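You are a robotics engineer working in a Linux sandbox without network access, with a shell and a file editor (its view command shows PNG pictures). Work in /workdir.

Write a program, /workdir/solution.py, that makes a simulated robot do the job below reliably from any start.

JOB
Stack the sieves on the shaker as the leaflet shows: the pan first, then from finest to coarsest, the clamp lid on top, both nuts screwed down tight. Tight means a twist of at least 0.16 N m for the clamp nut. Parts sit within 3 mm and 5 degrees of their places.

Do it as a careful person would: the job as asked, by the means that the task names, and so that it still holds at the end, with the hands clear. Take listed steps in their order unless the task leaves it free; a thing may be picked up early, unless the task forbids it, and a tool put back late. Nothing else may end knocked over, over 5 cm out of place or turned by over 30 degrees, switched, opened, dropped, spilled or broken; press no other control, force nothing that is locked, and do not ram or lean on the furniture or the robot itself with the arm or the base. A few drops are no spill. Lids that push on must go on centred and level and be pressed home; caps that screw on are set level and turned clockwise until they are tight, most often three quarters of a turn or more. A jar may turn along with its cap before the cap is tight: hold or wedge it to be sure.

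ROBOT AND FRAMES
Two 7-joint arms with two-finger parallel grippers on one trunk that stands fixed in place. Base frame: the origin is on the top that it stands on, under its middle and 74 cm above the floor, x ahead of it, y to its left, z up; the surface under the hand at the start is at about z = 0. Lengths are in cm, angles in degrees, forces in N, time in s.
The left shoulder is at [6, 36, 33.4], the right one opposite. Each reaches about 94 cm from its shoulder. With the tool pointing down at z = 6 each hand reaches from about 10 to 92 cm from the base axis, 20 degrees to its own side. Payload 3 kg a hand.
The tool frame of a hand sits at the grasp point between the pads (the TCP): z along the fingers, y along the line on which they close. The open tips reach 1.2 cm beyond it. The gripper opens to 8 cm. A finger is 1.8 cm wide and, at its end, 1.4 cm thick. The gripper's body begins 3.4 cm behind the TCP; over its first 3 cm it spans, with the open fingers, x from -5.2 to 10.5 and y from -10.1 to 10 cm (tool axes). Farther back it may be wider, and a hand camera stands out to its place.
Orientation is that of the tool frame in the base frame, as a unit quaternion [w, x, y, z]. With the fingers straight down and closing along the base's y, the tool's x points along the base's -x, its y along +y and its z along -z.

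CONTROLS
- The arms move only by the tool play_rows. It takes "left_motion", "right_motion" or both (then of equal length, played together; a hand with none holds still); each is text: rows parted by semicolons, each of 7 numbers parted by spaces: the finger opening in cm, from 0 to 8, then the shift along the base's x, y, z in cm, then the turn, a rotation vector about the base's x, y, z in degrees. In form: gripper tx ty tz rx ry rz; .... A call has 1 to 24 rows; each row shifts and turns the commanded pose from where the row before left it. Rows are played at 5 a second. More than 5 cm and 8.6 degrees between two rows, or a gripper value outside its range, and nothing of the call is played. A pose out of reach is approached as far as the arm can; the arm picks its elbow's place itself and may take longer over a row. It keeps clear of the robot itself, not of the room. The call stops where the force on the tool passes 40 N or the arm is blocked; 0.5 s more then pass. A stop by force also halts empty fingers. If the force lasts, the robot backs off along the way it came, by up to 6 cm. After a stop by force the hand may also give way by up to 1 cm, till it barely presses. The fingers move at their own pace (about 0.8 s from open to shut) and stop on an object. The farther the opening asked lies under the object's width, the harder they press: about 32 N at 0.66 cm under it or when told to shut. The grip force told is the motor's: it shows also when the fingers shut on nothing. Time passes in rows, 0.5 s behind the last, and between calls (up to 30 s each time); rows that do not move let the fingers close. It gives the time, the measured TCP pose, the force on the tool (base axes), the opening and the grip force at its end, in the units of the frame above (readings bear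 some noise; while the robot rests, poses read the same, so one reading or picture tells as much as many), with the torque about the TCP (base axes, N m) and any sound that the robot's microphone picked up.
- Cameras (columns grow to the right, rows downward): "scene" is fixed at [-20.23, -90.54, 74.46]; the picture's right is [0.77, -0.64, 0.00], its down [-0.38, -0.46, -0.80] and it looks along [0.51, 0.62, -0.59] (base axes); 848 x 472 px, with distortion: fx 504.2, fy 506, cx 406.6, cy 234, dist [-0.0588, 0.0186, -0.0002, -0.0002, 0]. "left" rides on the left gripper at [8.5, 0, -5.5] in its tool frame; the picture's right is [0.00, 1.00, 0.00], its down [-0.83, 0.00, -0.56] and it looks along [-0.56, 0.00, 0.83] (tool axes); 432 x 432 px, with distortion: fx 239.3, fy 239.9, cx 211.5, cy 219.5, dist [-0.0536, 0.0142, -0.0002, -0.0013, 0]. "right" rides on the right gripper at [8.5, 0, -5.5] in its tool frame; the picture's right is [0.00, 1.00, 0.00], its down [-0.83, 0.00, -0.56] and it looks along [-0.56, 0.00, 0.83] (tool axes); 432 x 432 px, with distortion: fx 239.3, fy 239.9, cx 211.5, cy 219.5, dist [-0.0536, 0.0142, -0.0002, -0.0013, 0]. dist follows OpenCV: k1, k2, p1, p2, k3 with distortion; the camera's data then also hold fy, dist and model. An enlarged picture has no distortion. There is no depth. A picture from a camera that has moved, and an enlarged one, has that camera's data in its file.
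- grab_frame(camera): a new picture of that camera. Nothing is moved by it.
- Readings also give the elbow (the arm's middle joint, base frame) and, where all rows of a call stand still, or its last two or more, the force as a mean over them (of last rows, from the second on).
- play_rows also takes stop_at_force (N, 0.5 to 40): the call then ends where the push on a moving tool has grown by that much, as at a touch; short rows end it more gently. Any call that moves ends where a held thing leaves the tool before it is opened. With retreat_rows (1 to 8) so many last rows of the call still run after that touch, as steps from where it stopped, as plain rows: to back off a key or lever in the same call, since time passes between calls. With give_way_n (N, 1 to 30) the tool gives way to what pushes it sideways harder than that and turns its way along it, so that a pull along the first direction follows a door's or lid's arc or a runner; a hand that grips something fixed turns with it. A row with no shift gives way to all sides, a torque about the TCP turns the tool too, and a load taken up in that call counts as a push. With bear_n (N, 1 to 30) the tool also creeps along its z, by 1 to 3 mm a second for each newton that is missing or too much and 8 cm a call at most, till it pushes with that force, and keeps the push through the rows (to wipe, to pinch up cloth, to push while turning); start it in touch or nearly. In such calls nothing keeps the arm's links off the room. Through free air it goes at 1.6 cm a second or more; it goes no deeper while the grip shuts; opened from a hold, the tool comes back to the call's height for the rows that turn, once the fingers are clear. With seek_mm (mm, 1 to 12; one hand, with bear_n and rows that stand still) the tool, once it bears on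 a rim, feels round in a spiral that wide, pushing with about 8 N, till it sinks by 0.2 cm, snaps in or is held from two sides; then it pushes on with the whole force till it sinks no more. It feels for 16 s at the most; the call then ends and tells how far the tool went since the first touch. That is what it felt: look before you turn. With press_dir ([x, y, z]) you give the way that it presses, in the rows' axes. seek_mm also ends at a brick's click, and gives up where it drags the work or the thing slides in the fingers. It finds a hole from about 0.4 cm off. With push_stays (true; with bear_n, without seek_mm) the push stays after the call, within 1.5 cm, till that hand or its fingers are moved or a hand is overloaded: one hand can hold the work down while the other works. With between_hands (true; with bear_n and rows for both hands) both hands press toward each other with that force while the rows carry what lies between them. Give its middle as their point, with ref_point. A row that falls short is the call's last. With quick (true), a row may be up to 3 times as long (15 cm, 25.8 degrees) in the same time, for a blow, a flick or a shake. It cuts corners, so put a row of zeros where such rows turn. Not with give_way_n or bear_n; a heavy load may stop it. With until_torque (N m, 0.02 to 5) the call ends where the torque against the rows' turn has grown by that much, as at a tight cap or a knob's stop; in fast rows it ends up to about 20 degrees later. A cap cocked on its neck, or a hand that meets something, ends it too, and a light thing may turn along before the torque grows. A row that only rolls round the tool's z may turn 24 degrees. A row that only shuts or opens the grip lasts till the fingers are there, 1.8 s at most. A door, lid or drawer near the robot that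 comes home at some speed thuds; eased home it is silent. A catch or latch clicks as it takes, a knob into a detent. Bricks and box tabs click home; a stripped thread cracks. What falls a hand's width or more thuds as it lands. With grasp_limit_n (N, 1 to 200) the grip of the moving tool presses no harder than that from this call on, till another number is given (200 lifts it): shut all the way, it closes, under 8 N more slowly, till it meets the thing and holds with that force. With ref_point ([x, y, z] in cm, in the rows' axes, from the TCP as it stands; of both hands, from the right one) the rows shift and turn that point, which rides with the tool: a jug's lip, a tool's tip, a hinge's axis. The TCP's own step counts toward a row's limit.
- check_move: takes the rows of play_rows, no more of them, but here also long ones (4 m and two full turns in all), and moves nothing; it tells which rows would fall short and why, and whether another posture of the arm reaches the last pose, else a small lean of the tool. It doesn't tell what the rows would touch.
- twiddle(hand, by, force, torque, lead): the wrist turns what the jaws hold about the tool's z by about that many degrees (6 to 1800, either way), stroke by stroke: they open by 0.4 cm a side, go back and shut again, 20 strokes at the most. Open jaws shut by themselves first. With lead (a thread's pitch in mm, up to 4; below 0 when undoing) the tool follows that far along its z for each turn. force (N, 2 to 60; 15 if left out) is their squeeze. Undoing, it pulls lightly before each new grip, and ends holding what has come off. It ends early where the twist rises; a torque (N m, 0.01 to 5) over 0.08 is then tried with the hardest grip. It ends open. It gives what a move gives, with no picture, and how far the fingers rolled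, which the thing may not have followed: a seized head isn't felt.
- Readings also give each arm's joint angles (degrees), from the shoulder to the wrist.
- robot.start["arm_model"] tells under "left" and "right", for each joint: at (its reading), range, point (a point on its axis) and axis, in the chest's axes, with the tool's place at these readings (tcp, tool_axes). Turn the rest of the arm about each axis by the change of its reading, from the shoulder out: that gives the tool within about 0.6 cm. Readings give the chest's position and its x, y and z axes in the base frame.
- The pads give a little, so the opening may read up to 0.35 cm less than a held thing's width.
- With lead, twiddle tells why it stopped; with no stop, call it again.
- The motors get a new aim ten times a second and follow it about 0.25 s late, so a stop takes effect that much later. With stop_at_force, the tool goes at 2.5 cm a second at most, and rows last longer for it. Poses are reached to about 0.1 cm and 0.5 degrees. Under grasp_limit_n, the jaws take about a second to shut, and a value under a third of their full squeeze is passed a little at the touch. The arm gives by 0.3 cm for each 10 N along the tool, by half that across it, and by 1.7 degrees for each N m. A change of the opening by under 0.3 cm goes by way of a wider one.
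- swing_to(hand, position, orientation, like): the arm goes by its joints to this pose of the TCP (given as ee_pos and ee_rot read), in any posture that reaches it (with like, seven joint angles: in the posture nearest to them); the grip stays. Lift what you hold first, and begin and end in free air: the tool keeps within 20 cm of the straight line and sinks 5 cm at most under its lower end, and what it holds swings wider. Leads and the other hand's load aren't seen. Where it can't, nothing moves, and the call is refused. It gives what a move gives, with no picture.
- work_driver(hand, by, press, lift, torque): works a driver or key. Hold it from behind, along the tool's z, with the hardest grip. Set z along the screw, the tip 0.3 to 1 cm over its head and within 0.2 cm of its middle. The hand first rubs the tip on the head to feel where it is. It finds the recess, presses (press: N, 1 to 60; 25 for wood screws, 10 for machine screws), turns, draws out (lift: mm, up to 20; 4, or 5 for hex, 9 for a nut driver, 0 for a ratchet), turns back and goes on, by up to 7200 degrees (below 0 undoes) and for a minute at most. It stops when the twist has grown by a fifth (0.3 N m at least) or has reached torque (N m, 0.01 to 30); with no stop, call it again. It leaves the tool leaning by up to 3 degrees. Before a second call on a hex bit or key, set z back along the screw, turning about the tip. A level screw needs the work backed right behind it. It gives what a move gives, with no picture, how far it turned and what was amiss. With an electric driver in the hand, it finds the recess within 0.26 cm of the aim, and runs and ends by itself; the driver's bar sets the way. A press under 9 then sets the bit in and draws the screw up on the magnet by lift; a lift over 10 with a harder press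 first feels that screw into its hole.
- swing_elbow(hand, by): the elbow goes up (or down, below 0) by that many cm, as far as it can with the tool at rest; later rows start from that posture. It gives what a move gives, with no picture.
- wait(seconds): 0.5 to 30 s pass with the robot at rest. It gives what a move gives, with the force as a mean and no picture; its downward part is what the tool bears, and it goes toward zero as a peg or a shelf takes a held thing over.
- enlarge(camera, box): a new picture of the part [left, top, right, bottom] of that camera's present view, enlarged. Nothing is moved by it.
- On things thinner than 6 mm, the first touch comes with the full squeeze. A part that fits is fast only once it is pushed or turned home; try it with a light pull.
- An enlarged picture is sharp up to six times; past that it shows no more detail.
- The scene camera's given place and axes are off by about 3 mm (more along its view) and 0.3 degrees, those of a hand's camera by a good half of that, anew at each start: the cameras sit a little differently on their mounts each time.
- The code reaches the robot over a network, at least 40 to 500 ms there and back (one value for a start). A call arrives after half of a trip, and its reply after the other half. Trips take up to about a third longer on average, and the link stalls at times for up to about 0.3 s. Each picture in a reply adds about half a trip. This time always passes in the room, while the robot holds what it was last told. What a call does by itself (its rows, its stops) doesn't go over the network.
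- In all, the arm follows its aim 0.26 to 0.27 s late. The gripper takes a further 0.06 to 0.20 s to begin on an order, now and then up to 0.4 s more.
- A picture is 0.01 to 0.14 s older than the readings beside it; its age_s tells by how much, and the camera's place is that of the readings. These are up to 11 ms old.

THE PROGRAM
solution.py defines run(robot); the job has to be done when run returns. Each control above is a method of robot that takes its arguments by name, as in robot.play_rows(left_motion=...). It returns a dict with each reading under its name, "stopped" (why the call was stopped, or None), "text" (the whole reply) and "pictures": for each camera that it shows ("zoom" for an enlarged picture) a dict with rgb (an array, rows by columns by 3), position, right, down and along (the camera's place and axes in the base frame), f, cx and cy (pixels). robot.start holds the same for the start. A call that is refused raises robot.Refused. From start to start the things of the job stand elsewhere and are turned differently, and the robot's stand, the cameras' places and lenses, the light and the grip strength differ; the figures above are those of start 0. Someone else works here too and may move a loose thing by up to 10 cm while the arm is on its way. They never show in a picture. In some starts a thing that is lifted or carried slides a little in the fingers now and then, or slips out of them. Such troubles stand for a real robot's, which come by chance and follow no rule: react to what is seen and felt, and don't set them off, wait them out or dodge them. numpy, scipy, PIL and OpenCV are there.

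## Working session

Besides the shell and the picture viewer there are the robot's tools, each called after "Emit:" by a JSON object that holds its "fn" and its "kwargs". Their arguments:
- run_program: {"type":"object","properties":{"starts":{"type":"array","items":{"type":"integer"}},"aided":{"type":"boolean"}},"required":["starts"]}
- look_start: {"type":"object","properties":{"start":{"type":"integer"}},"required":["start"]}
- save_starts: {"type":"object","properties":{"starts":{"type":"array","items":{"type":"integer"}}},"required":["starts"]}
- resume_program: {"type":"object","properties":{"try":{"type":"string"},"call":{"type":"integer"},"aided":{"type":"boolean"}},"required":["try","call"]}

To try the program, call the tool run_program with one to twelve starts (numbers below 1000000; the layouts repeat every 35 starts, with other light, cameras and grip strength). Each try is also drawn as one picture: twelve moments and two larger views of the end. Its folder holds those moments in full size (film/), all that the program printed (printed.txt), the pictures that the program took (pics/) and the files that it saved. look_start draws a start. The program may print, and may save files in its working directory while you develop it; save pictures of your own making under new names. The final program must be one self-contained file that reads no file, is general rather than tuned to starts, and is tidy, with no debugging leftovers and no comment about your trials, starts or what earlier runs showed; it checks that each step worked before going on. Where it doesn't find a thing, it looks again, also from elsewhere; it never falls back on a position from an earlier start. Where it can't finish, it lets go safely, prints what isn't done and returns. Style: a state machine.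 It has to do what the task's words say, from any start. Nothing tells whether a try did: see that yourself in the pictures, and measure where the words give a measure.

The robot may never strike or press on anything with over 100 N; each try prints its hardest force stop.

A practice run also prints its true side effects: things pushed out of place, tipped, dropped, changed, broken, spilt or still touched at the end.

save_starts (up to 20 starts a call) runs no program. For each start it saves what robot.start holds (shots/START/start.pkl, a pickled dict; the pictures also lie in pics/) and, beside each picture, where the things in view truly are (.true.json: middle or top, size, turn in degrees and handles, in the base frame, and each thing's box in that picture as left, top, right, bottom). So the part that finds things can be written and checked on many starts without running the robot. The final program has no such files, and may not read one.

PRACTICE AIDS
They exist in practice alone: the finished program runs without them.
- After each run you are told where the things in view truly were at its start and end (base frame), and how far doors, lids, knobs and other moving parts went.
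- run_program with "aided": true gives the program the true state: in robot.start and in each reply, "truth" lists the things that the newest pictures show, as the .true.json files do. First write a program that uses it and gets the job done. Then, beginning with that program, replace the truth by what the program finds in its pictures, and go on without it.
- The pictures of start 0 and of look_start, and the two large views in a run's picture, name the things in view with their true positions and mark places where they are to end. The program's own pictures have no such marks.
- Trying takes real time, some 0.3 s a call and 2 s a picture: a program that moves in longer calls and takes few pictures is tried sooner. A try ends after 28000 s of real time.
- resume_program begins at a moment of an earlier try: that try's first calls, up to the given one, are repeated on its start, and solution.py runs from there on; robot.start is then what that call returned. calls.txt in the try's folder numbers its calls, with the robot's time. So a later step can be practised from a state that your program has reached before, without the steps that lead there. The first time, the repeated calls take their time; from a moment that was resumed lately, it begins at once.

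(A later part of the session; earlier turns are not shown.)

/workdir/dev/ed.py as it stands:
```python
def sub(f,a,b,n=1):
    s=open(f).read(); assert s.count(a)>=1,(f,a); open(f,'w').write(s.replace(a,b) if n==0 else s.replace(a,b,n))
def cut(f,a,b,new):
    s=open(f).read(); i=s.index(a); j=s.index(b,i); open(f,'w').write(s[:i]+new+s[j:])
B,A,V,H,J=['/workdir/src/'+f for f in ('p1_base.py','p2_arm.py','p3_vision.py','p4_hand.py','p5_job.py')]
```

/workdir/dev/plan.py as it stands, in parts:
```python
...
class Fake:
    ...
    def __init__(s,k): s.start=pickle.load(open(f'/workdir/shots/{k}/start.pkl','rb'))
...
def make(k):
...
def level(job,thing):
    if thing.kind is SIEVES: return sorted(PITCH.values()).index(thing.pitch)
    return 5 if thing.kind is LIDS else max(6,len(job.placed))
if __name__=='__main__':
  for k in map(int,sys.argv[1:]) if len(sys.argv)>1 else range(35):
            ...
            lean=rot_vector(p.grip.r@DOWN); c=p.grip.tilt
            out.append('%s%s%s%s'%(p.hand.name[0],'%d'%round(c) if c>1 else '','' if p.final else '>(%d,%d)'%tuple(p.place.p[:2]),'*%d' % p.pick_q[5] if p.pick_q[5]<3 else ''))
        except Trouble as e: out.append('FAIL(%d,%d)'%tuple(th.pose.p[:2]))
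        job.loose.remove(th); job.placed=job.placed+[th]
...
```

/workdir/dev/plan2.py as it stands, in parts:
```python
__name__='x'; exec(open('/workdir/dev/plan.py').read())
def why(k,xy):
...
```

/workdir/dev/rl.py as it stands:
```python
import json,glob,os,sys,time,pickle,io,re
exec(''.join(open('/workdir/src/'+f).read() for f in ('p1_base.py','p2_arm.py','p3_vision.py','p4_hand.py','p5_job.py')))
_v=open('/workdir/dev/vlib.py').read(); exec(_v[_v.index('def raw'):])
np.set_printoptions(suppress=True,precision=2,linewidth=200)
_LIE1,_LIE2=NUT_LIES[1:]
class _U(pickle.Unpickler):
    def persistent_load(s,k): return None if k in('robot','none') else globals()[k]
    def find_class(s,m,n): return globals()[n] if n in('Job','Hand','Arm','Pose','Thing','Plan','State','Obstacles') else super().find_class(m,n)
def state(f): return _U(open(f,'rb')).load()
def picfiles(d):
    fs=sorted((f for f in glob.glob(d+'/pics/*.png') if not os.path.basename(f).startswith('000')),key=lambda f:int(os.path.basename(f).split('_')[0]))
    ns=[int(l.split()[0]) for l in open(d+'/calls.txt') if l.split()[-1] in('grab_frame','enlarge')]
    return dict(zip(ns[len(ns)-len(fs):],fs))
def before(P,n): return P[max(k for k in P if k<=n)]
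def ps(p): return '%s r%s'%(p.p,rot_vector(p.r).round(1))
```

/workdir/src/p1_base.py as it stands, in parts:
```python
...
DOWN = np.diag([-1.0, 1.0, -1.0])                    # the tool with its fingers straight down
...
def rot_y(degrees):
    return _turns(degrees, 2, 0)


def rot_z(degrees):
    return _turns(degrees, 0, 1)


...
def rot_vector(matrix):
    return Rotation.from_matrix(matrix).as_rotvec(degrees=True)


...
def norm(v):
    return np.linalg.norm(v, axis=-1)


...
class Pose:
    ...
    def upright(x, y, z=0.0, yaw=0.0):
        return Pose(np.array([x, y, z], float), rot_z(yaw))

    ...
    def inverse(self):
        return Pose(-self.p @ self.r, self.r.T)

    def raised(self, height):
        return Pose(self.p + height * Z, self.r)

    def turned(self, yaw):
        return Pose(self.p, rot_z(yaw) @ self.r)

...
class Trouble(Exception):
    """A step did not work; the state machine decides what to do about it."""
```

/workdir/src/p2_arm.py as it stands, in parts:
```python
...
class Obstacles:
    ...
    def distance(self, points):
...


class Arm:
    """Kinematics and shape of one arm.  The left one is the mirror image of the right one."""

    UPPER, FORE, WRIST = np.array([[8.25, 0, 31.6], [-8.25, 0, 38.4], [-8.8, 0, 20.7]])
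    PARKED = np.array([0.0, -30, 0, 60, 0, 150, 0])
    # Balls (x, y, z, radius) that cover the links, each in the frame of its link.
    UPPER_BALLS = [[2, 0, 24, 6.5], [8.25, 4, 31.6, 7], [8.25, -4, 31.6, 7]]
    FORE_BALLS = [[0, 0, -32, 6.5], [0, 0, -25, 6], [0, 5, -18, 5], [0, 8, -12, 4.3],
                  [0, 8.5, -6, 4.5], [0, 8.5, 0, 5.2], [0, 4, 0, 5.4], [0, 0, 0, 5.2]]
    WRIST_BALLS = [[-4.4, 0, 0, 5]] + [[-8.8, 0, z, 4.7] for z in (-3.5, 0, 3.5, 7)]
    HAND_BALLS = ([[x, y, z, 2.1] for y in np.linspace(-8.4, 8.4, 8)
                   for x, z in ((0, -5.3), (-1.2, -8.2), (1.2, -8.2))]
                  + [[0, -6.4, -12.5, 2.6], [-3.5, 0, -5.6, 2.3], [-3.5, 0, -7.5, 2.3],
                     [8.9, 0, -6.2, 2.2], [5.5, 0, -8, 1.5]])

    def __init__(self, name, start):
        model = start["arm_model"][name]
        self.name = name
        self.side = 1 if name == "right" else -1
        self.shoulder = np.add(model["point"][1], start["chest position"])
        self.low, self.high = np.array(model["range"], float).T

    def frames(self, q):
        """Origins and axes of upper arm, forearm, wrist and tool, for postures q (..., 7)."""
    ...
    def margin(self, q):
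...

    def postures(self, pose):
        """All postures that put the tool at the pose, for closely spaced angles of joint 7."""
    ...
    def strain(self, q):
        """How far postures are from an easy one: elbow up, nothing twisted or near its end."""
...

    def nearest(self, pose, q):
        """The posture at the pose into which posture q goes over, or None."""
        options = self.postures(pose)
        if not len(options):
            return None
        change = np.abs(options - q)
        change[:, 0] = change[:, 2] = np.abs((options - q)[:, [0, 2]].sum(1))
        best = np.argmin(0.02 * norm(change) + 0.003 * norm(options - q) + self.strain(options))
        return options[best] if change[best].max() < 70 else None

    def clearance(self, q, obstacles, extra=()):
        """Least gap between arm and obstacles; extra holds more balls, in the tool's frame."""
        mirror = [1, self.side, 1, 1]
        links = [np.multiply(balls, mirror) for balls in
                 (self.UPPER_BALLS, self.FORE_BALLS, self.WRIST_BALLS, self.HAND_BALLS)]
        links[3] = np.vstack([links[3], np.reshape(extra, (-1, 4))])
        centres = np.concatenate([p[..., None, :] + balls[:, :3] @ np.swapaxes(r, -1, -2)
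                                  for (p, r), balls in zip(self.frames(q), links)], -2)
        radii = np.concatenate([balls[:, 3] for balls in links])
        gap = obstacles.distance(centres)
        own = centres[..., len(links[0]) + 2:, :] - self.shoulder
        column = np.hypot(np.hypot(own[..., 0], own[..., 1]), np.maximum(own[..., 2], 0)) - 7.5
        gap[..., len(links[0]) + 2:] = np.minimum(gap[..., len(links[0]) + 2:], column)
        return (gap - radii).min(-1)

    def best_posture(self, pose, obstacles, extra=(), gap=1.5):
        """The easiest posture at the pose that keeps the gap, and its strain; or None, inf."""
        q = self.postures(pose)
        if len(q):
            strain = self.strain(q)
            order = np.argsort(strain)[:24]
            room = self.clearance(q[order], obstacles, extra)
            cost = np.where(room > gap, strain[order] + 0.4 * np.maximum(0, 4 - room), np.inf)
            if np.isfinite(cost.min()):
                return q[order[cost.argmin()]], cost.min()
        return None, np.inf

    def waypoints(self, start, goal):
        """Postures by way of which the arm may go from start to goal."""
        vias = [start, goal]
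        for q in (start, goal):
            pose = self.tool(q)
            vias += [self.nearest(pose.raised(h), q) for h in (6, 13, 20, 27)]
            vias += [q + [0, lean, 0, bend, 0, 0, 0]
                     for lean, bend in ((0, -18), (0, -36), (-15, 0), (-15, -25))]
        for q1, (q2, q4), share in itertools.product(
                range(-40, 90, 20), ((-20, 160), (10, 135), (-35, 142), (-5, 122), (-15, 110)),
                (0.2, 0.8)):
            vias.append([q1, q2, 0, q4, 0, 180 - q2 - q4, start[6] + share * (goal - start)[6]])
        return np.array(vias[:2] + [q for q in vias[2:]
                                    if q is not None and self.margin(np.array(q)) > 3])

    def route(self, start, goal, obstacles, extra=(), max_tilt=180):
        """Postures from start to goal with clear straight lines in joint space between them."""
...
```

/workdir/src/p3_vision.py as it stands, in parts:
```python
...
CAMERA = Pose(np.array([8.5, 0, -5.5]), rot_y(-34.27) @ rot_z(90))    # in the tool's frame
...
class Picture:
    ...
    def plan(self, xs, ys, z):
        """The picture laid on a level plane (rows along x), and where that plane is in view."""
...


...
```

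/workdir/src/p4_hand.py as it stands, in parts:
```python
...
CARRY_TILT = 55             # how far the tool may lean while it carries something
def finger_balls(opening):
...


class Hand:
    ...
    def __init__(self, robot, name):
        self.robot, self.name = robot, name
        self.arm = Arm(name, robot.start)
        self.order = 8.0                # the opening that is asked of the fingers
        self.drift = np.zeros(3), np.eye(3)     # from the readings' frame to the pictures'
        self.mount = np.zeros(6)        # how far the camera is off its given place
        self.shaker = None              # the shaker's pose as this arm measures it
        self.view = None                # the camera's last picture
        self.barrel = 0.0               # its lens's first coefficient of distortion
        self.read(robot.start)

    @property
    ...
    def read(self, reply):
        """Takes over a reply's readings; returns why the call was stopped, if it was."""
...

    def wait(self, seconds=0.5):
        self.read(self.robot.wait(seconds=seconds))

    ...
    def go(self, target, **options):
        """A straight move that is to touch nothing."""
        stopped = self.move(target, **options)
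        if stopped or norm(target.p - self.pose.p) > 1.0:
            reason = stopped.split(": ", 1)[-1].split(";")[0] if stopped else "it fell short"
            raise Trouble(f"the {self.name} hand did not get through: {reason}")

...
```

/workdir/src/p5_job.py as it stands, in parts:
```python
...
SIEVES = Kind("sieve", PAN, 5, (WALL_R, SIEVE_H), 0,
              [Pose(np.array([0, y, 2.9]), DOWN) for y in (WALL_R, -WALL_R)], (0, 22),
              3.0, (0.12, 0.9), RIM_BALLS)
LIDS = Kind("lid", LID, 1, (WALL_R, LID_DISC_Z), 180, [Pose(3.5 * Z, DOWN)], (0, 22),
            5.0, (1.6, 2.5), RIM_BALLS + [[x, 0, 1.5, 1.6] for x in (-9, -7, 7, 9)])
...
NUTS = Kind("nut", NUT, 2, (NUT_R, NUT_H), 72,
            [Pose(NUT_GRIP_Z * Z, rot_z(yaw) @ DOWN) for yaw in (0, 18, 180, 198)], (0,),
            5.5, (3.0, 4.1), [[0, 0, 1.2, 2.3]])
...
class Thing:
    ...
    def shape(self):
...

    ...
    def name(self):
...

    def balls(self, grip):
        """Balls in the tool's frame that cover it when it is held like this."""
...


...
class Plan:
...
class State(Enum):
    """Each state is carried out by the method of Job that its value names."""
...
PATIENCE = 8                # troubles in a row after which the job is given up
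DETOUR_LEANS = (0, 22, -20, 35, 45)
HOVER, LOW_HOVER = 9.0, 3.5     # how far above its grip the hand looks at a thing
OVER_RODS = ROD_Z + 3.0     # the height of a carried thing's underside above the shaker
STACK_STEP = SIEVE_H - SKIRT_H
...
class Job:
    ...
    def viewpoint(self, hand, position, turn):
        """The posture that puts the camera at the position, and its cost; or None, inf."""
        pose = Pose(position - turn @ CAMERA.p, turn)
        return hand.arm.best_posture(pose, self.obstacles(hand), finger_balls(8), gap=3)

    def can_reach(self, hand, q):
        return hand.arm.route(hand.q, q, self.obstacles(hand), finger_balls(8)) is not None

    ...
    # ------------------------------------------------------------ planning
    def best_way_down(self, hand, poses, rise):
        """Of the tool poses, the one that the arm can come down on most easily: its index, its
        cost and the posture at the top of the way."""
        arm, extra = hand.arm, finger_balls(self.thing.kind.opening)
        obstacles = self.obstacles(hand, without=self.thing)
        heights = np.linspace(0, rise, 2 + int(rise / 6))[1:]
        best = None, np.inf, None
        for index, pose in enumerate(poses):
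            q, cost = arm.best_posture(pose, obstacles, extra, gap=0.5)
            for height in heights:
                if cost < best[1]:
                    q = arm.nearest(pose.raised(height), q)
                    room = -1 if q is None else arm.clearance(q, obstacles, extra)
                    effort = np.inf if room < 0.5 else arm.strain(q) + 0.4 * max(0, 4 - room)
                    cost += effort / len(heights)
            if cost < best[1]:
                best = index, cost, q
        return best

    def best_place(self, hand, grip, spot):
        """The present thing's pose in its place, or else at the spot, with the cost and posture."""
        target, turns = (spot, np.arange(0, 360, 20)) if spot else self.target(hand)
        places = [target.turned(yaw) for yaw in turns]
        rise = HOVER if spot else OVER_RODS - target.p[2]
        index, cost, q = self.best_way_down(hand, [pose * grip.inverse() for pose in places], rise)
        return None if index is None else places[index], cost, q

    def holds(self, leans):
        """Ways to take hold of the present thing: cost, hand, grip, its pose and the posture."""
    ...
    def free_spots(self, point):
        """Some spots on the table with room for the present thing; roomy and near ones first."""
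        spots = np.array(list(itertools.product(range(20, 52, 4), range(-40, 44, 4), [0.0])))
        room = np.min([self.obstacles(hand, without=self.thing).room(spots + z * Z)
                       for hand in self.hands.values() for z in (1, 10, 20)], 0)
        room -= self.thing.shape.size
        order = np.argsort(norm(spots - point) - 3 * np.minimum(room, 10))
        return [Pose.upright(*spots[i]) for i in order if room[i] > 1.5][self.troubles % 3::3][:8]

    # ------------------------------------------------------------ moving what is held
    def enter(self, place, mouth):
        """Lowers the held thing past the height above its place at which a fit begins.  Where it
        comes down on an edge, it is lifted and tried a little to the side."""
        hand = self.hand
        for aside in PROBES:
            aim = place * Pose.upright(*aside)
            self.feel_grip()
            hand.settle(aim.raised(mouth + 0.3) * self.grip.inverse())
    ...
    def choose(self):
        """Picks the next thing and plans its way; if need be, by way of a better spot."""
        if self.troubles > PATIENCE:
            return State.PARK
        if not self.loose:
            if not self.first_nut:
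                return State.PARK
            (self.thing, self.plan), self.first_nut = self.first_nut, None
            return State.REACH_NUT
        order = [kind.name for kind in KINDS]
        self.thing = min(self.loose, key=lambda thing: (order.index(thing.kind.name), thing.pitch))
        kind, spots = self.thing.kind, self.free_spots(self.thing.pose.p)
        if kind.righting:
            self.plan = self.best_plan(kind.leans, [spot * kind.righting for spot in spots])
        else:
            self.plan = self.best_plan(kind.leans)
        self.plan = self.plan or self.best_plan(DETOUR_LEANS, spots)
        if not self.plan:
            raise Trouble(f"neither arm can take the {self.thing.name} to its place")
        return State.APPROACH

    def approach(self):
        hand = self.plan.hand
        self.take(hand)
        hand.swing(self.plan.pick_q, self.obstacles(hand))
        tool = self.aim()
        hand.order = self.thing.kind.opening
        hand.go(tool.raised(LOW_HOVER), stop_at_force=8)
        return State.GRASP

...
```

```bash
cd /workdir && python - <<'E'
exec(open('dev/ed.py').read())
cut(A,'    # Balls (x, y, z, radius) that cover the links','    def __init__(self, name, start)','''    # Balls (x, y, z, radius) that cover the links, each in the frame of its link.  Those of the
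    # forearm have 1 cm to spare, because the arm picks its elbow's place itself.
    UPPER_BALLS = [[2, 0, 24, 6.5], [8.25, 4, 31.6, 7], [8.25, -4, 31.6, 7]]
    FORE_BALLS = [[0, 0, -32, 7.5], [0, 0, -25, 7], [0, 5, -18, 6], [0, 8, -12, 5.3],
                  [0, 8.5, -6, 5.5], [0, 8.5, 0, 6.5], [0, 4, 0, 6.5], [0, 0, 0, 7.2]]
    WRIST_BALLS = ([[-4.4, 0, 0, 7], [-8.8, 0, -3.5, 5.5], [-8.8, 0, 0, 5.5]]
                   + [[-8.8, 0, z, 4.7] for z in (3.5, 7)])
    HAND_BALLS = ([[x, y, z, 2.1] for y in np.linspace(-8.4, 8.4, 8)
                   for x, z in ((0, -5.3), (-1.2, -8.2), (1.2, -8.2))]
                  + [[0, -3.8, -13.3, 4], [0, -7, -13.3, 3.3], [-3.5, 0, -5.6, 2.3],
                     [-3.5, 0, -7.5, 2.3], [8.9, 0, -6.2, 2.2], [5.5, 0, -8, 1.5]])

''')
sub(A,'''    def clearance(self, q, obstacles, extra=()):''','''    def way_down(self, pose, rise, q):
        """The postures that the arm takes from q, so high above the pose, down to it; or None."""
        way = [q]
        for height in np.linspace(rise, 0, 2 + int(rise / 6))[1:]:
            way.append(self.nearest(pose.raised(height), way[-1]))
            if way[-1] is None:
                return None
        return np.array(way)

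    def clearance(self, q, obstacles, extra=()):''')
cut(J,'    def best_way_down(','    def best_place(','''    def best_way_down(self, hand, poses, rise, limit=np.inf):
        """Of the tool poses, the one that the arm can come down on most easily: its index, its
        cost and the posture at the top of the way."""
        arm, extra = hand.arm, finger_balls(self.thing.kind.opening)
        obstacles = self.obstacles(hand, without=self.thing)
        best = None, limit, None
        for index, pose in enumerate(poses):
            top, cost = arm.best_posture(pose.raised(rise), obstacles, extra, gap=0.5)
            way = arm.way_down(pose, rise, top) if cost < best[1] else None
            if way is not None:
                room = arm.clearance(way, obstacles, extra).min()
                cost = (2 * arm.strain(way).mean() + 0.8 * max(0, 4 - room)
                        + 4 * hand.stops_near(pose))
                if room > 0.5 and cost < best[1]:
                    best = index, cost, top
        return best

''')
sub(H,'''        self.barrel = 0.0               # its lens's first coefficient of distortion
''','''        self.barrel = 0.0               # its lens's first coefficient of distortion
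        self.stops = []                 # poses at which a move did not get through
''')
sub(H,'''    def wait(self, seconds=0.5):''','''    def stops_near(self, pose):
        return sum(norm((stop.p - pose.p)[:2]) < 4 and norm(rot_vector(stop.r @ pose.r.T)) < 20
                   for stop in self.stops)

    def wait(self, seconds=0.5):''')
sub(H,'''            reason = stopped.split''','''            self.stops.append(self.pose)
            reason = stopped.split''')
E
cat > dev/plan3.py <<'E'
exec(open('/workdir/dev/plan.py').read().split("if __name__")[0])
for k in map(int,sys.argv[1:]) if len(sys.argv)>1 else range(35):
    job=make(k); out=[]
    while job.loose:
        order=[SIEVES,LIDS,NUTS]
        th=min(job.loose,key=lambda t:(order.index(t.kind),t.pitch))
        job.placed=[th]*level(job,th); job.plan=None
        try:
            job.choose(); p=job.plan; job.hand=p.hand; c=p.grip.tilt; h=p.hand
            c1=job.best_way_down(h,[p.pick*p.grip.inverse()],HOVER)[1]
            c2=job.best_way_down(h,[p.place*p.grip.inverse()],OVER_RODS-p.place.p[2] if p.final else HOVER)[1]
            out.append('%s%s%s%s:%.0f+%.0f'%(h.name[0],'%d'%round(c) if c>1 else '','' if p.final else '>(%d,%d)'%tuple(p.place.p[:2]),'*' if abs(p.pick_q[4])>110 else '',c1,c2))
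            if not p.final:
                th.pose=p.place; job.choose(); p=job.plan; out[-1]+='/'+p.hand.name[0]+('' if p.final else 'AGAIN')
        except Trouble as e: out.append('FAIL(%d,%d)'%tuple(th.pose.p[:2]))
        job.loose.remove(th); job.placed=job.placed+[th]
    print(k,' '.join(out),flush=True)
E
(OMP_NUM_THREADS=1 python dev/plan3.py $(seq 0 17) > /tmp/pa.txt 2>&1 & OMP_NUM_THREADS=1 python dev/plan3.py $(seq 18 34) > /tmp/pb.txt 2>&1; wait); cat /tmp/pa.txt /tmp/pb.txt | cut -c1-150
```

```text
0 l:2+3 r:2+3 r22:2+3 r22:5+3 l:1+2 r:3+3 r:3+4
1 l:2+3 l*:7+3 l:2+3 r:2+3 l:2+3 l22:3+2 r:4+3 r:3+3
2 l:2+3 l*:7+3 r:2+3 r22:2+3 l22:4+3 l:3+2 r:5+3 r35>(44,-20):3+3/r
3 r:2+3 l*:7+3 r:2+3 l*:7+3 l22:2+3 l22:2+2 r:3+3 r:3+3
4 r:2+3 l22:5+3 r:2+3 l*:7+3 l:2+3 l:2+2 r:3+3 l:3+3
5 l22:2+3 r:2+3 r22:4+3 l:1+2 r:3+3 l:3+3
6 r:2+3 r22:3+3 l22:4+3 l:2+4 l22:2+3 r:5+4 r20>(48,-28):3+3/r
7 l:2+3 l22:3+3 r:2+3 r:2+3 r22:4+3 l:1+2 r:3+3 r:4+3
8 r:2+3 r:2+3 r22:5+3 r:2+3 r22:5+3 l:1+2 r:3+3 r:3+4
9 r:2+3 l22:2+3 l:2+3 r:2+3 l:3+3 l:1+2 r:3+3 r:3+3
10 r:2+3 r22:2+3 r:2+3 l22:5+3 l:2+3 l:1+2 r:3+3 l:4+3
11 l:2+3 l*:7+3 r:2+3 l22:7+3 l:3+3 l:3+2 l:4+4 l22>(44,4):3+3/lAGAIN
12 l*:7+3 r:2+3 r22:3+3 r*:7+3 l:1+2 l:4+3 r:3+3
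13 l:2+3 l22:5+3 r:2+3 l22:5+3 l22:2+3 l:1+2 r:3+3 FAIL(45,0)
14 r22:2+3 l:2+3 l:2+3 l:2+3 l:1+2 l35>(44,-12):3+4/r r:3+3
15 r:2+3 l*:7+3 r:2+3 r22:5+3 l:2+3 l:1+2 l:4+3 r:3+3
16 r:2+3 l22:4+3 l:2+3 r:2+3 l22:3+3 l22:2+2 l:3+4 r:3+3
17 l:2+3 l22:2+3 r:2+3 r22:2+3 r22:3+3 l:1+2 r:3+3 r:3+3
18 r:2+3 r:2+3 l22*:7+3 l22:2+3 l22:3+3 r:3+4 r:3+3
19 r:2+3 l22:3+3 l:2+3 r:2+3 r:2+3 l:1+2 r:3+3 r:3+3
20 l:2+3 r:2+3 r:3+3 l:2+3 l:1+2 l35>(48,8):3+3/lAGAIN r:3+3
21 r:2+3 l22:5+3 l:2+3 l22:4+3 l:1+2 r22>(44,-12):3+3/r r:5+3
22 l:2+3 l:2+3 r:2+3 r:2+3 l:3+3 r:3+2 r:4+3
23 r:2+3 l22:2+3 l22:3+3 l:2+4 l22:2+3 r:4+4 r:3+3
24 l:2+3 l*:7+3 r:2+3 r:2+3 l:3+3 l:2+2 r:3+3 l:5+3
25 l22:2+3 l*:7+3 r:2+3 r22:4+3 l22:4+3 l:2+2 r:3+3 r35>(28,-20)*:6+4/rAGAIN
26 l:2+3 l22:4+3 r:2+3 r:2+3 l22:3+3 l22:2+2 r*:8+3 r:5+3
27 l:2+3 l22:4+3 r:2+3 r:2+3 l22:4+3 l22:5+2 r:6+3 r:3+3
28 l:2+4 l*:7+3 l:2+3 l22:5+3 r22:6+3 l:2+2 l:4+5 l22>(36,-16):3+3/l
29 r:2+3 l*:7+3 l:2+3 l*:7+3 l:2+3 l22:2+2 r:3+3 l:5+3
30 l:2+3 l22:5+3 r:2+3 r:2+3 l22:3+3 l:1+2 r22>(44,-20):3+3/r r:3+3
31 r:2+3 r:2+3 l*:7+3 l:3+3 l22:2+2 r20>(32,-12):4+3/r r:3+3
32 r:2+3 l:2+3 l:2+3 l*:7+3 l:2+3 l:1+2 r:3+3 r:3+3
33 r:2+3 l22:2+3 l:2+3 l22:3+3 l22:2+3 l:2+2 r:3+3 r:3+3
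34 l:2+3 l22:2+3 r:2+3 r:2+3 r22:4+3 l:1+2 r:5+3 r:3+3
```

```bash
cd /workdir && grep -h "^  plan nut" runs/041_start13/log.txt | cut -c1-260; cat > /tmp/d13.py <<'E'
exec(open('/workdir/dev/plan.py').read().split("if __name__")[0])
for k in map(int,sys.argv[1:]):
    job=make(k); nuts=[t for t in job.loose if t.kind is NUTS]; print(k,'shaker',job.shaker.p,'leaflet',job.leaflet.p,[t.pose.p for t in nuts])
    th=nuts[-1] if k!=20 else nuts[0]; job.loose=[th]; job.placed=[th]*7; job.thing=th
    for o in sorted(job.holds(DETOUR_LEANS),key=lambda o:o[0])[:5]:
        h=o[1]; way=h.arm.way_down(o[3]*o[2].inverse(),HOVER,o[4])
        print('  hold %.2f'%o[0],h.name,round(o[2].tilt),o[4].round(),h.arm.clearance(way,job.obstacles(h,th),finger_balls(5.5)),job.can_reach(h,o[4]))
    print('  spots',[s.p[:2].astype(int).tolist() for s in job.free_spots(th.pose.p)])
E
python /tmp/d13.py 13 11 20 25
```

```text
  plan nut right grip [0.  0.  1.9] pick [ 41.33 -17.44   0.  ] r[  -0.    -0.  -110.1] [ 15.   3.  12. 156.  -2.  21. -59.] place [35.05 23.78 23.94] r[  -0.     0.1 -120.1] [ 64.  22.  -0.  94.   0.  63. -14.] 1.8s
  plan nut right grip [0.  0.  1.9] pick [44.98 -0.88  0.  ] r[  0.    0.  -29.3] [ 38.  18.   4. 133.  -2.  30.  55.] place [35.03  6.08 23.96] r[-0.1 -0.  59.9] [ 46.  -3.   9. 129.   1.  54. -23.] 0.4s
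  plan nut right grip [0.  0.  1.9] pick [ 41.6 -17.4   0. ] r[  -0.    -0.  -110.6] [ 15.   3.  12. 156.  -2.  21. -59.] place [35.05 23.78 23.94] r[  -0.     0.1 -120.1] [ 64.  22.  -0.  94.   0.  63. -14.] 0.0s
  plan nut right grip [0.  0.  1.9] pick [ 41.6 -17.4   0. ] r[  -0.    -0.  -110.6] [ 15.   3.  12. 156.  -2.  21. -59.] place [35.05 23.78 23.94] r[  -0.     0.1 -120.1] [ 64.  22.  -0.  94.   0.  63. -14.] 0.0s
13 shaker [35. 15.  0.] leaflet [53.  14.2  0. ] [array([ 41.5, -17.5,   0. ]), array([45.2, -0.7,  0. ])]
  spots [[36, -12], [32, -12], [44, -20], [40, -20], [28, -12], [28, -16], [48, -24], [24, -12]]
11 shaker [30.  5.  0.] leaflet [50.4 14.8  0. ] [array([11. , -9.1,  0. ]), array([44.4,  3.4,  0. ])]
  hold 3.76 left 22 [ 34.  23.   4. 120.   5.  58.  13.] [1.  1.  0.8] True
  hold 3.96 left 22 [ 34.  21.   1. 126.  21.  50.  34.] [1.2 1.2 0.8] True
  hold 4.01 left 22 [ 30.  22.   7. 122.  11.  55.  25.] [0.6 0.6 0.6] True
  hold 4.14 right 22 [ 35.  25.   6. 119.  23.  49.  46.] [1.  1.  0.8] True
  hold 4.14 left 22 [ 29.  19.   6. 130.  27.  44.  46.] [2.6 2.6 0.8] True
  spots [[44, 4], [44, 8], [44, -16], [32, -20], [40, -24], [36, -24], [36, 32], [40, -16]]
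20 shaker [35.  5.  0.] leaflet [57.3  5.   0. ] [array([48.2,  7.1,  0. ]), array([ 52.2, -37. ,   0. ])]
  hold 4.47 left 35 [ 29.  32.   5. 106.   2.  77.   7.] [2.6 2.6 0.9] True
  hold 4.57 left 35 [ 26.  28.   1. 113.  22.  69.  25.] [1.7 1.7 0.9] True
  hold 4.61 left 35 [ 28.  31.   2. 108.  12.  74.  16.] [1.9 1.9 0.8] True
  hold 4.63 left 35 [ 36.  32.  -0. 106.  -4.  77.  -5.] [3.5 2.7 0.6] True
  hold 5.30 right 35 [ 34.  36.   4. 101.  32.  64.  43.] [2.6 2.6 0.9] True
  spots [[48, 8], [40, 32], [44, -20], [40, -20], [48, 0], [32, 32], [48, 16], [32, -20]]
25 shaker [30.  5.  0.] leaflet [50.4  2.6  0. ] [array([ 50.6, -24. ,   0. ]), array([ 7.1, -4.7,  0. ])]
  hold 7.85 right 35 [ 96.  -7.  -6. 167. 139.  17.  22.] [2.  1.1 0.9] True
  hold 8.37 right 35 [ -18.   38.   65.  159. -139.   -2. -128.] [1.5 0.9 0.6] True
  hold 9.27 right 45 [153. -25. -83. 167. 156.  18. -23.] [2.  1.1 0.9] True
  spots [[28, -20], [28, -24], [28, -28], [36, -20], [28, -32], [20, -12], [24, -28], [28, -36]]
```

```bash
cd /workdir && python - <<'E'
exec(open('dev/ed.py').read())
cut(A,'    # Balls (x, y, z, radius) that cover the links','    HAND_BALLS','''    # Balls (x, y, z, radius) that cover the links, each in the frame of its link.
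    UPPER_BALLS = [[2, 0, 24, 6.5], [8.25, 4, 31.6, 7], [8.25, -4, 31.6, 7]]
    FORE_BALLS = [[0, 0, -32, 6.5], [0, 0, -25, 6], [0, 5, -18, 5], [0, 8, -12, 4.3],
                  [0, 8.5, -6, 4.5], [0, 8.5, 0, 5.6], [0, 4, 0, 5.6], [0, 0, 0, 6.2]]
    WRIST_BALLS = [[-4.4, 0, 0, 6.2]] + [[-8.8, 0, z, 4.7] for z in (-3.5, 0, 3.5, 7)]
''')
cut(J,'    def best_way_down(','    # ------------------------------------------------------------ moving what is held','''    def best_way_down(self, hand, poses, rise, limit=np.inf):
        """Of the tool poses, the one that the arm can come down on most easily: its index, its
        cost and the posture at the top of the way."""
        arm, fingers = hand.arm, finger_balls(self.thing.kind.opening)
        obstacles = self.obstacles(hand, without=self.thing)
        best = None, limit, None
        for index, pose in enumerate(poses):
            top, cost = arm.best_posture(pose.raised(rise), obstacles, fingers, gap=0.5)
            way = arm.way_down(pose, rise, top) if cost < best[1] else None
            if way is not None and (room := arm.clearance(way, obstacles, fingers).min()) > 0.5:
                cost = (2 * arm.strain(way).mean() + max(0, 2 - room) + 4 * hand.stops_near(pose)
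                        + 0.4 * max(0, 4 - arm.clearance(way, obstacles).min()) ** 2)
                if cost < best[1]:
                    best = index, cost, top
        return best

    def best_place(self, hand, grip, spot):
        """The present thing's pose in its place, or else at the spot, with the cost and posture."""
        target, turns = (spot, np.arange(0, 360, 20)) if spot else self.target(hand)
        places = [target.turned(yaw) for yaw in turns]
        rise = HOVER if spot else OVER_RODS - target.p[2]
        index, cost, q = self.best_way_down(hand, [pose * grip.inverse() for pose in places], rise)
        return None if index is None else places[index], cost, q

    def holds(self, leans, limit):
        """Ways to take hold of the present thing: cost, hand, grip, its pose and the posture."""
        thing, kind = self.thing, self.thing.kind
        picks = [thing.pose.turned(yaw) for yaw in np.arange(0, 360, kind.period or 15)]
        for hand, grip, lean in itertools.product(self.hands.values(), kind.grips, leans):
            grip = Pose(np.zeros(3), rot_y(-lean)) * grip
            tools = [pose * grip.inverse() for pose in picks]
            index, cost, q = self.best_way_down(hand, tools, HOVER, limit)
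            if index is not None:
                cost += 0.3 * (hand is not self.hand) + abs(lean) / 30
                yield cost, hand, grip, picks[index], q

    def best_plan(self, leans, spots, limit):
        """The cheapest way to take the present thing to one of the spots; None is its place."""
        holds = list(self.holds(leans, limit))
        for spot in spots if holds else ():
            options = []
            for cost, hand, grip, pick, pick_q in holds:
                place, place_cost, place_q = self.best_place(hand, grip, spot)
                if place:
                    plan = Plan(hand, grip, pick, place, pick_q, place_q, spot is None)
                    options.append((cost + place_cost, plan))
            for _, plan in sorted(options, key=lambda option: option[0])[:8]:
                extra = [*finger_balls(0), *self.thing.balls(plan.grip)]
                obstacles = self.obstacles(plan.hand, without=self.thing)
                way = plan.hand.arm.route(plan.pick_q, plan.place_q, obstacles, extra, CARRY_TILT)
                if way is not None and self.can_reach(plan.hand, plan.pick_q):
                    return plan
        return None

    def free_spots(self, point):
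        """Spots on the table where the present thing has room and is easy to take again; roomy
        and near ones first."""
        spots = np.array(list(itertools.product(range(20, 56, 4), range(-44, 48, 4), [0.0])))
        room = np.min([self.obstacles(hand, without=self.thing).room(spots + z * Z)
                       for hand in self.hands.values() for z in (1, 10, 20)], 0)
        room -= self.thing.shape.size
        order = np.argsort(norm(spots - point) - 3 * np.minimum(room, 10))
        for spot in spots[order[room[order] > 1.5]][self.troubles % 3::3][:24]:
            tools = [Pose(spot + 2.5 * Z, rot_z(yaw) @ DOWN) for yaw in range(0, 360, 45)]
            if any(self.best_way_down(hand, tools, HOVER, EASY)[0] is not None
                   for hand in self.hands.values()):
                yield Pose.upright(*spot)

''')
cut(J,'''        kind, spots = self.thing.kind, self.free_spots''','    def approach(self)','''        kind, spots = self.thing.kind, list(self.free_spots(self.thing.pose.p))[:8]
        goals = [spot * kind.righting for spot in spots] if kind.righting else [None]
        just_moved = self.plan and not self.plan.final
        for limit in (np.inf,) if just_moved else (EASY, np.inf):
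            self.plan = (self.best_plan(kind.leans, goals, limit)
                         or self.best_plan(DETOUR_LEANS, spots, limit))
            if self.plan:
                return State.APPROACH
        raise Trouble(f"neither arm can take the {self.thing.name} to its place")

''')
sub(J,'''DETOUR_LEANS = (0, 22, -20, 35, 45)
''','''DETOUR_LEANS = (0, 22, -20, 35, 45)
EASY = 4.5                  # a way down that costs more is taken only if there is no other
''')
E
(OMP_NUM_THREADS=1 python dev/plan3.py $(seq 0 17) > /tmp/pa.txt 2>&1 & OMP_NUM_THREADS=1 python dev/plan3.py $(seq 18 34) > /tmp/pb.txt 2>&1; wait); cat /tmp/pa.txt /tmp/pb.txt | cut -c1-150
```

```text
0 l:0+4 r:1+2 r22:0+3 r22:3+2 l:0+1 r:1+1 r:1+3
1 r:1+1 l35>(52,44):3+0/l l:0+1 r22>(20,-8):4+0/l l:2+1 l:3+1 l22>(44,-12):2+2/r r:1+2
2 l:0+1 l45>(52,44):4+2/l r:0+1 r22:2+3 l22:3+2 l:1+1 r:4+1 r35>(44,-20):3+2/r
3 r:1+1 l35>(20,-4):3+0/l r:0+1 l*:6+1 l22:0+2 l:2+1 r:1+1 r:1+2
4 r:1+1 l22:3+3 r:0+1 l35>(52,-24):3+2/r l:0+1 l:1+1 r:1+1 l:2+1
5 l:2+2 r:0+1 l22:2+3 l:0+1 r:1+1 l:2+1
6 l22:1+3 l:1+3 l22:3+3 l22:1+2 l:0+3 l:1+6 r20>(52,-24):4+2/r
7 l:0+1 l:3+1 r:0+1 r:2+1 r22:3+2 l:0+1 r:1+1 r35>(44,-20):2+2/r
8 r:0+4 r:0+2 r22:4+3 r:0+1 r22:3+2 l:0+1 r:1+1 r:2+3
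9 r:1+1 l:2+2 l:0+1 r:1+1 l:1+1 l:0+1 r:1+1 r:3+2
10 r:1+1 r22:2+3 r:0+1 l22:4+2 l:0+1 l:0+1 r:2+1 l:4+1
11 l:0+2 l35>(24,-16):3+1/l r:0+1 r20>(24,-16):3+4/l l:2+1 l:3+1 l35>(28,-24):4+4/l r22>(52,-20):5+1/r
12 l35>(36,40):4+0/l r:0+1 r22:3+3 r35>(36,-40):3+0/r l:0+1 l:3+1 r:1+1
13 r:1+1 l22:3+4 r:0+1 l22:3+2 l22:2+2 l:0+1 r:1+1 FAIL(45,0)
14 r22:1+3 l:0+2 l:0+1 l:0+1 l:0+1 l35>(44,-12):3+3/r r:2+2
15 r:1+1 l35>(52,-32):3+3/r r:0+1 r22:4+3 l:0+1 l:0+1 l:3+2 r:2+1
16 r:2+1 l22:3+4 l:0+1 r:1+1 l22:2+2 l:2+1 l:1+3 r:1+2
17 l:0+1 l:2+1 r:0+2 r22:1+3 r22:1+2 l:0+1 r:2+1 r:1+1
18 l22:0+3 r:1+1 l45>(24,-8):4+2/r l:1+2 l22:1+2 r:1+4 r:1+1
19 r:1+1 l:3+2 l:0+1 r:1+1 r:0+1 l:0+1 r:1+1 r:1+2
20 l:1+1 r:0+1 r22:1+3 l:0+1 l:0+1 l35>(40,32):4+2/l r:1+1
21 r:0+1 l22:4+4 l:0+1 l22:2+2 l:0+1 l22>(44,-12):2+2/r r:3+2
22 l:0+1 l:1+1 r:0+1 r:0+2 l:1+1 r:2+1 r:3+1
23 l22:0+3 l22:1+3 l22:2+3 l:0+2 l:0+3 r:2+4 r:1+1
24 l:1+1 l35>(20,-12):3+1/l r:0+1 r:1+2 l:2+1 l:1+1 r:1+1 l:4+1
25 l22:1+3 l35>(48,-40):3+5/r r:1+1 r22:4+3 l22:2+2 l:1+1 r22>(52,-32):4+2/r l35>(28,-24):6+4/l
26 l:0+1 l22:3+3 r:0+1 r:2+1 l22:1+2 l22:1+2 r35>(28,-20):2+3/l r:4+1
27 l:0+1 l:4+1 r:0+1 r:1+1 l22:2+2 r22:3+2 r22>(40,-44):2+1/r r:1+1
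28 l:0+3 l35>(24,-12):4+1/l l:0+1 l22:4+2 r22:4+2 l:1+1 l:3+3 l22>(36,-16):5+2/r
29 r:0+1 l35>(52,-36):3+4/r l:0+1 l35>(36,-8):4+1/l l:0+1 l22:1+2 r:4+1 l:4+1
30 l:0+1 l22:3+3 r:0+1 r:0+2 l22:2+2 l:0+1 l22>(44,-20):4+3/r r:1+1
31 r:0+1 r:0+1 l*:6+1 l:2+1 l22:1+2 r20>(32,-12):4+2/r r:4+2
32 r:0+1 l:1+2 l:0+1 l35>(32,-8):3+1/l l:0+1 l:0+1 r22>(44,-16):2+1/r r:1+2
33 r:0+1 l:1+2 l:0+1 l:4+1 l22:1+2 l:1+1 r:1+1 r:1+2
34 l:0+1 l:2+1 r:0+1 r:1+2 r22:3+2 l:0+1 r:3+1 r:1+1
```

```bash
cd /workdir && cat > /tmp/d13.py <<'E'
exec(open('dev/rl.py').read())
fs=sorted(glob.glob('runs/041_start13/st_*approach*'))
job,_,_=state(fs[7]); 
for h in job.hands.values(): h.stops=[]
p=job.plan; arm=p.hand.arm; print(job.thing.name,job.thing.pose.p,'leaflet',ps(job.leaflet),'shaker',ps(job.shaker))
tool=p.pick*p.grip.inverse(); ob=job.obstacles(p.hand,without=job.thing); way=arm.way_down(tool,HOVER,p.pick_q); print(way.round(),arm.clearance(way,ob,finger_balls(5.5)))
mirror=np.array([1,arm.side,1,1])
for q in way:
    res=[]
    for ln,(pp,r),balls in zip(('upper','fore','wrist','hand'),arm.frames(q),(arm.UPPER_BALLS,arm.FORE_BALLS,arm.WRIST_BALLS,arm.HAND_BALLS)):
        for b in balls:
            c=pp+r@(np.array(b)*mirror)[:3]; res.append((round(float(ob.distance(c)-b[3]),2),ln,np.array(b,float),c))
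    for x in sorted(res,key=lambda x:x[0])[:3]: print('  ',*x)
for o in sorted(job.holds(DETOUR_LEANS,np.inf),key=lambda o:o[0])[:5]: print('  hold %.2f'%o[0],o[1].name,round(o[2].tilt),o[4].round())
E
python /tmp/d13.py; grep -h "^  plan sieve" runs/0*/log.txt | grep -v "grip \[ *0\. " | sed -e 's/.*grip//' | cut -c1-22 | sort | uniq -c
```

```text
nut [44.98 -0.88  0.  ] leaflet [52.8 14.2  0. ] r[ 0.  0. -9.] shaker [34.73 14.99  0.  ] r[0. 0. 0.]
[[ 38.  18.   4. 133.  -2.  30.  55.]
 [ 39.  24.   2. 132.  -2.  24.  55.]
 [ 40.  31.   1. 130.  -2.  19.  55.]] [ 2.73 -0.1  -0.72]
   2.73 hand [ 8.9  0.  -6.2  2.2] [36.25  0.86 17.1 ]
   2.97 fore [0.  8.5 0.  5.6] [32.75 -0.82 31.6 ]
   3.74 hand [ 5.5  0.  -8.   1.5] [39.59  0.19 18.9 ]
   -0.1 fore [0.  8.5 0.  5.6] [32.75 -0.82 27.1 ]
   2.73 hand [ 8.9  0.  -6.2  2.2] [36.25  0.86 12.6 ]
   2.91 fore [0.  4.  0.  5.6] [35.85 -4.07 27.1 ]
   -0.72 fore [0.  8.5 0.  5.6] [32.75 -0.82 22.6 ]
   2.37 hand [ 0.   3.6 -5.3  2.1] [45.69  2.65  7.2 ]
   2.41 hand [ 8.9  0.  -6.2  2.2] [36.25  0.86  8.1 ]
     28  [-1.09  5.12  2.69] p
     32  [-1.09 -5.12  2.69] p
      7  [-1.66  5.12  2.38] p
     13  [-1.66 -5.12  2.38] p
```

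```bash
cd /workdir && cat > /tmp/nf.py <<'E'
exec(open('dev/rl.py').read())
job,_,_=state(sorted(glob.glob('runs/042_start37/st_*choose*'))[0])
pairs=[]
for f in glob.glob('runs/04[12]*/log.txt')+glob.glob('runs/029*/log.txt'):
    last={}; top={}
    for l in open(f):
        m=re.match(r'\s+#(\d+) \d+s (\w+) (\w) .*p(\[[-\d., ]+\]) F.* q(\[[-\d, ]+\]) ?(.*)',l)
        if m:
            h=m.group(3); last[h]=np.array(eval(m.group(5)),float)
            if m.group(2)=='swing_to': top[h]=last[h]
            cur=h
        if l.startswith(('RELEASE',)) and top.get(cur) is not None: pairs.append((cur,top[cur],last[cur],'place'))
        if 'fit feel_grip' in l and st=='GRASP' and first: pairs.append((cur,top[cur],last[cur],'pick')); first=False
        if re.match('[A-Z_]+ begins',l): st=l.split()[0]; first=True
print(len(pairs))
def nearest(arm,pose,q,w,ws):
    options=arm.postures(pose)
    if not len(options): return None
    change=np.abs(options-q); change[:,0]=change[:,2]=np.abs((options-q)[:,[0,2]].sum(1))
    best=np.argmin(0.02*norm(change)+w*norm(options-q)+ws*arm.strain(options))
    return options[best]
for w,ws in ((0.003,1),(0.003,0.3),(0.003,0),(0.02,1),(0.02,0.3),(0.02,0),(0.1,0),(0.1,1)):
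    E=[]
    for h,a,b,kind in pairs:
        arm=job.hands['left' if h=='l' else 'right'].arm; P=arm.tool(b); rise=arm.tool(a).p[2]-P.p[2]
        if not 4<rise<30 or norm(rot_vector(arm.tool(a).r@P.r.T))>15: continue
        q=a
        for hh in np.linspace(rise,0,2+int(rise/6))[1:]:
            q=nearest(arm,P.raised(hh),q,w,ws) if q is not None else None
        if q is None: E.append(50); continue
        f=lambda q:(lambda F:np.array([F[1][0]+F[1][1]@[0,8.5*arm.side,0],F[1][0]+F[1][1]@[0,0,-25]]))(arm.frames(q))
        E.append(norm(f(q)-f(b))[0])
    E=np.array(E); print(w,ws,len(E),np.percentile(E,[50,80,90,95,99]).round(1),(E>3).sum())
E
python /tmp/nf.py
```

```text
605
0.003 1 534 [0.2 0.9 1.7 4.2 7.5] 35
0.003 0.3 534 [0.2 0.9 1.7 4.  7.8] 34
0.003 0 534 [0.2 0.9 1.7 4.2 8.1] 32
0.02 1 534 [0.4 0.9 1.5 3.4 7.2] 30
0.02 0.3 534 [0.2 0.9 1.6 2.9 6.5] 27
0.02 0 534 [0.2 0.9 1.5 2.8 6.7] 26
0.1 0 534 [0.2 0.9 1.5 2.4 4.2] 22
0.1 1 534 [0.2 0.9 1.5 2.5 5.1] 24
```

```bash
cd /workdir && python - <<'E'
exec(open('dev/ed.py').read())
sub(A,'[0, 8.5, 0, 5.6], [0, 4, 0, 5.6]','[0, 7.8, 0, 5.5], [0, 4, 0, 5.6]')
cut(A,'    def nearest(self, pose, q):','    def clearance(','''    def nearest(self, pose, q):
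        """The postures at the pose into which the postures q go over; NaN where there is none."""
        options = np.vstack([self.postures(pose), np.full(7, 999)])
        found = options[norm(options - q[..., None, :]).argmin(-1)]
        change = found - q
        change[..., 0] = change[..., 2] = change[..., 0] + change[..., 2]   # they may offset
        return np.where(np.abs(change).max(-1, keepdims=True) < 70, found, np.nan)

    def easy_postures(self, pose):
        q = self.postures(pose)
        return q[np.argsort(self.strain(q))[:27:2]]

    def ways_down(self, pose, rise):
        """Rows of postures by which the arm may come straight down on the pose."""
        steps = [self.easy_postures(pose.raised(rise))]
        for height in np.linspace(rise, 0, 2 + int(rise / 6))[1:]:
            steps.append(self.nearest(pose.raised(height), steps[-1]))
        return np.stack(steps, 1)[np.isfinite(steps[-1][:, 0])]

''')
cut(A,'    def best_posture(','    def waypoints(','')
sub(A,'''        return np.array(vias[:2] + [q for q in vias[2:]
                                    if q is not None and self.margin(np.array(q)) > 3])''','''        return np.array(vias[:2] + [q for q in vias[2:] if self.margin(np.array(q)) > 3])''')
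cut(J,'''        pose = Pose(position - turn @ CAMERA.p, turn)''','    def can_reach','''        q = hand.arm.easy_postures(Pose(position - turn @ CAMERA.p, turn))
        room = hand.arm.clearance(q, self.obstacles(hand), finger_balls(8))
        cost = np.where(room > 3, hand.arm.strain(q) + 0.4 * np.maximum(0, 4 - room), np.inf)
        return (q[cost.argmin()], cost.min()) if np.isfinite(cost).any() else (None, np.inf)

''')
cut(J,'''        arm, fingers = hand.arm, finger_balls(self.thing.kind.opening)''','    def best_place(','''        arm, fingers = hand.arm, np.array(finger_balls(self.thing.kind.opening))
        obstacles = self.obstacles(hand, without=self.thing)
        best = None, limit, None
        for index, pose in enumerate(poses):
            room = min(obstacles.distance(pose(fingers[:, :3])) - fingers[:, 3])
            if room < 0.5:
                continue
            ways = arm.ways_down(pose, rise)
            cost = 2 * arm.strain(ways).mean(1) + max(0, 2 - room) + 4 * hand.stops_near(pose)
            ways, cost = ways[cost < best[1]], cost[cost < best[1]]
            room = arm.clearance(ways, obstacles).min(1)
            cost += np.where(room > 0.5, 0.4 * np.maximum(0, 4 - room) ** 2, np.inf)
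            if (cost < best[1]).any():
                best = index, cost.min(), ways[cost.argmin(), 0]
        return best

''')
E
grep -n best_posture src/*.py; time (OMP_NUM_THREADS=1 python dev/plan3.py $(seq 0 17) > /tmp/pa.txt 2>&1 & OMP_NUM_THREADS=1 python dev/plan3.py $(seq 18 34) > /tmp/pb.txt 2>&1; wait); cat /tmp/pa.txt /tmp/pb.txt | cut -c1-150
```

```text
0 l:3+1 r:0+2 r:1+1 r22:3+2 l:0+1 r:1+1 r:1+3
1 r:1+1 l35>(52,44):3+0/l l:0+1 r22:3+3 l:1+1 l:3+1 l22>(44,-12):2+2/r r:1+2
2 l:0+1 l45>(52,44):4+2/l r:0+1 r22:2+3 l22:3+2 l:1+1 r:4+1 r35>(44,-20):3+2/r
3 r:1+1 l35>(20,-4):3+0/l r:0+1 l22*:6+3 l22:0+2 l:1+1 r:1+1 r:1+2
4 r:1+1 l22:3+3 r:0+1 r:4+1 l:0+1 l:1+1 r:1+1 l:2+1
5 l:2+2 r:0+1 l22:2+3 l:0+1 r:1+1 l:2+1
6 l22:1+3 l:1+3 l22:3+3 l22:1+2 l:0+3 r:4+3 r20>(52,-24):4+2/r
7 l:0+1 l:3+1 r:0+1 r:2+2 r22:3+2 l:0+1 r:1+1 r22>(44,-20):2+2/r
8 r:0+4 r:0+2 r22:4+3 r:0+1 r22:3+2 l:0+1 r:1+1 r:2+3
9 r:1+1 l:2+2 l:0+1 r:1+1 l:1+1 l:0+1 r:1+1 r:3+2
10 r:1+1 r22:2+3 r:0+1 l22:4+2 l:0+1 l:0+1 r:3+1 l:3+1
11 l:0+2 l35>(24,-16):3+1/l r:0+1 r22:2+3 l:2+1 l:3+1 l:4+2 r22>(52,-20):5+1/r
12 l35>(36,40):4+0/l r:0+1 r22:2+3 r35>(36,-40):3+0/r l:0+1 l:3+1 r:1+1
13 r:1+1 l22:3+4 r:0+1 l22:3+2 l22:2+2 l:0+1 r:1+1 r:3+2
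14 r:3+1 l:0+2 l:0+1 l:0+1 l:0+1 l35>(44,-12):3+3/r r:2+2
15 r:0+1 l35>(52,-32):3+3/r r:0+1 r22:4+3 l:0+1 l:0+1 l:3+2 r:3+1
16 r:2+1 l22:3+4 l:0+1 r:1+1 l22:2+2 l:2+1 l:1+3 r:1+2
17 l:0+1 l:2+1 l:1+1 r22:1+3 r22:1+2 l:0+1 r:2+1 r:1+1
18 l22:0+3 r:1+1 r22:3+3 l:1+2 l22:1+2 r:1+3 r:1+1
19 r:0+1 l:3+2 l:0+1 r:1+1 r:0+1 l:0+1 r:1+1 r:1+2
20 l:1+1 r:0+1 r:1+2 l:0+1 l:0+1 l35>(40,32):4+2/l r:1+1
21 r:1+1 l22:4+4 l:0+1 l22:3+2 l:0+1 r:3+1 r:3+2
22 l:0+1 l:1+1 r:0+1 r:0+2 l:2+1 r:2+1 r:3+1
23 l22:0+3 l22:1+3 l22:2+3 l:0+2 l22:0+2 r:2+3 r:1+1
24 l:1+1 l35>(20,-12):3+1/l r:0+1 r:1+1 l:2+1 l:1+1 r:1+1 l:3+1
25 l22:1+4 l35>(48,-40):3+5/r l:1+1 r35>(24,-16):3+1/l l:3+1 l:1+1 r22>(52,-32):4+2/r l35>(28,-24):6+4/l
26 l:0+1 l22:3+4 r:0+1 r:2+1 l22:1+2 l:1+1 r35>(28,-20):2+3/l r:4+1
27 l:0+1 l:4+1 r:0+1 r:1+1 l:3+1 r22:3+2 r22>(40,-44):2+1/r r:1+1
28 l:0+3 l35>(24,-12):4+1/l l:0+1 l22:4+2 r22:4+2 l:1+1 l:3+4 r22>(36,-16):5+1/r
29 r:0+1 l35>(52,-36):3+4/r l:0+1 l35>(36,-8):4+1/l l:0+1 l:2+1 r:4+1 l:3+1
30 l:0+1 l22:3+4 r:0+1 r:1+1 l22:2+2 l:0+1 r22>(44,-20):4+2/r r:1+1
31 r:0+1 r:0+1 l*:6+1 l:2+1 l:2+1 r20>(32,-12):4+2/r r:4+2
32 r:0+1 l:1+2 l:0+1 l45>(36,40):3+1/l l:0+1 l:0+1 r22>(44,-16):2+1/r r:1+2
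33 r:0+1 l:1+2 l:0+1 l22:2+2 l:2+1 l:1+1 r:1+1 r:2+2
34 l:0+1 l:2+1 r:0+1 r:1+1 r22:3+2 l:0+1 r:3+1 r:2+1
real	5m44.108s
user	10m56.298s
sys	0m0.333s
```

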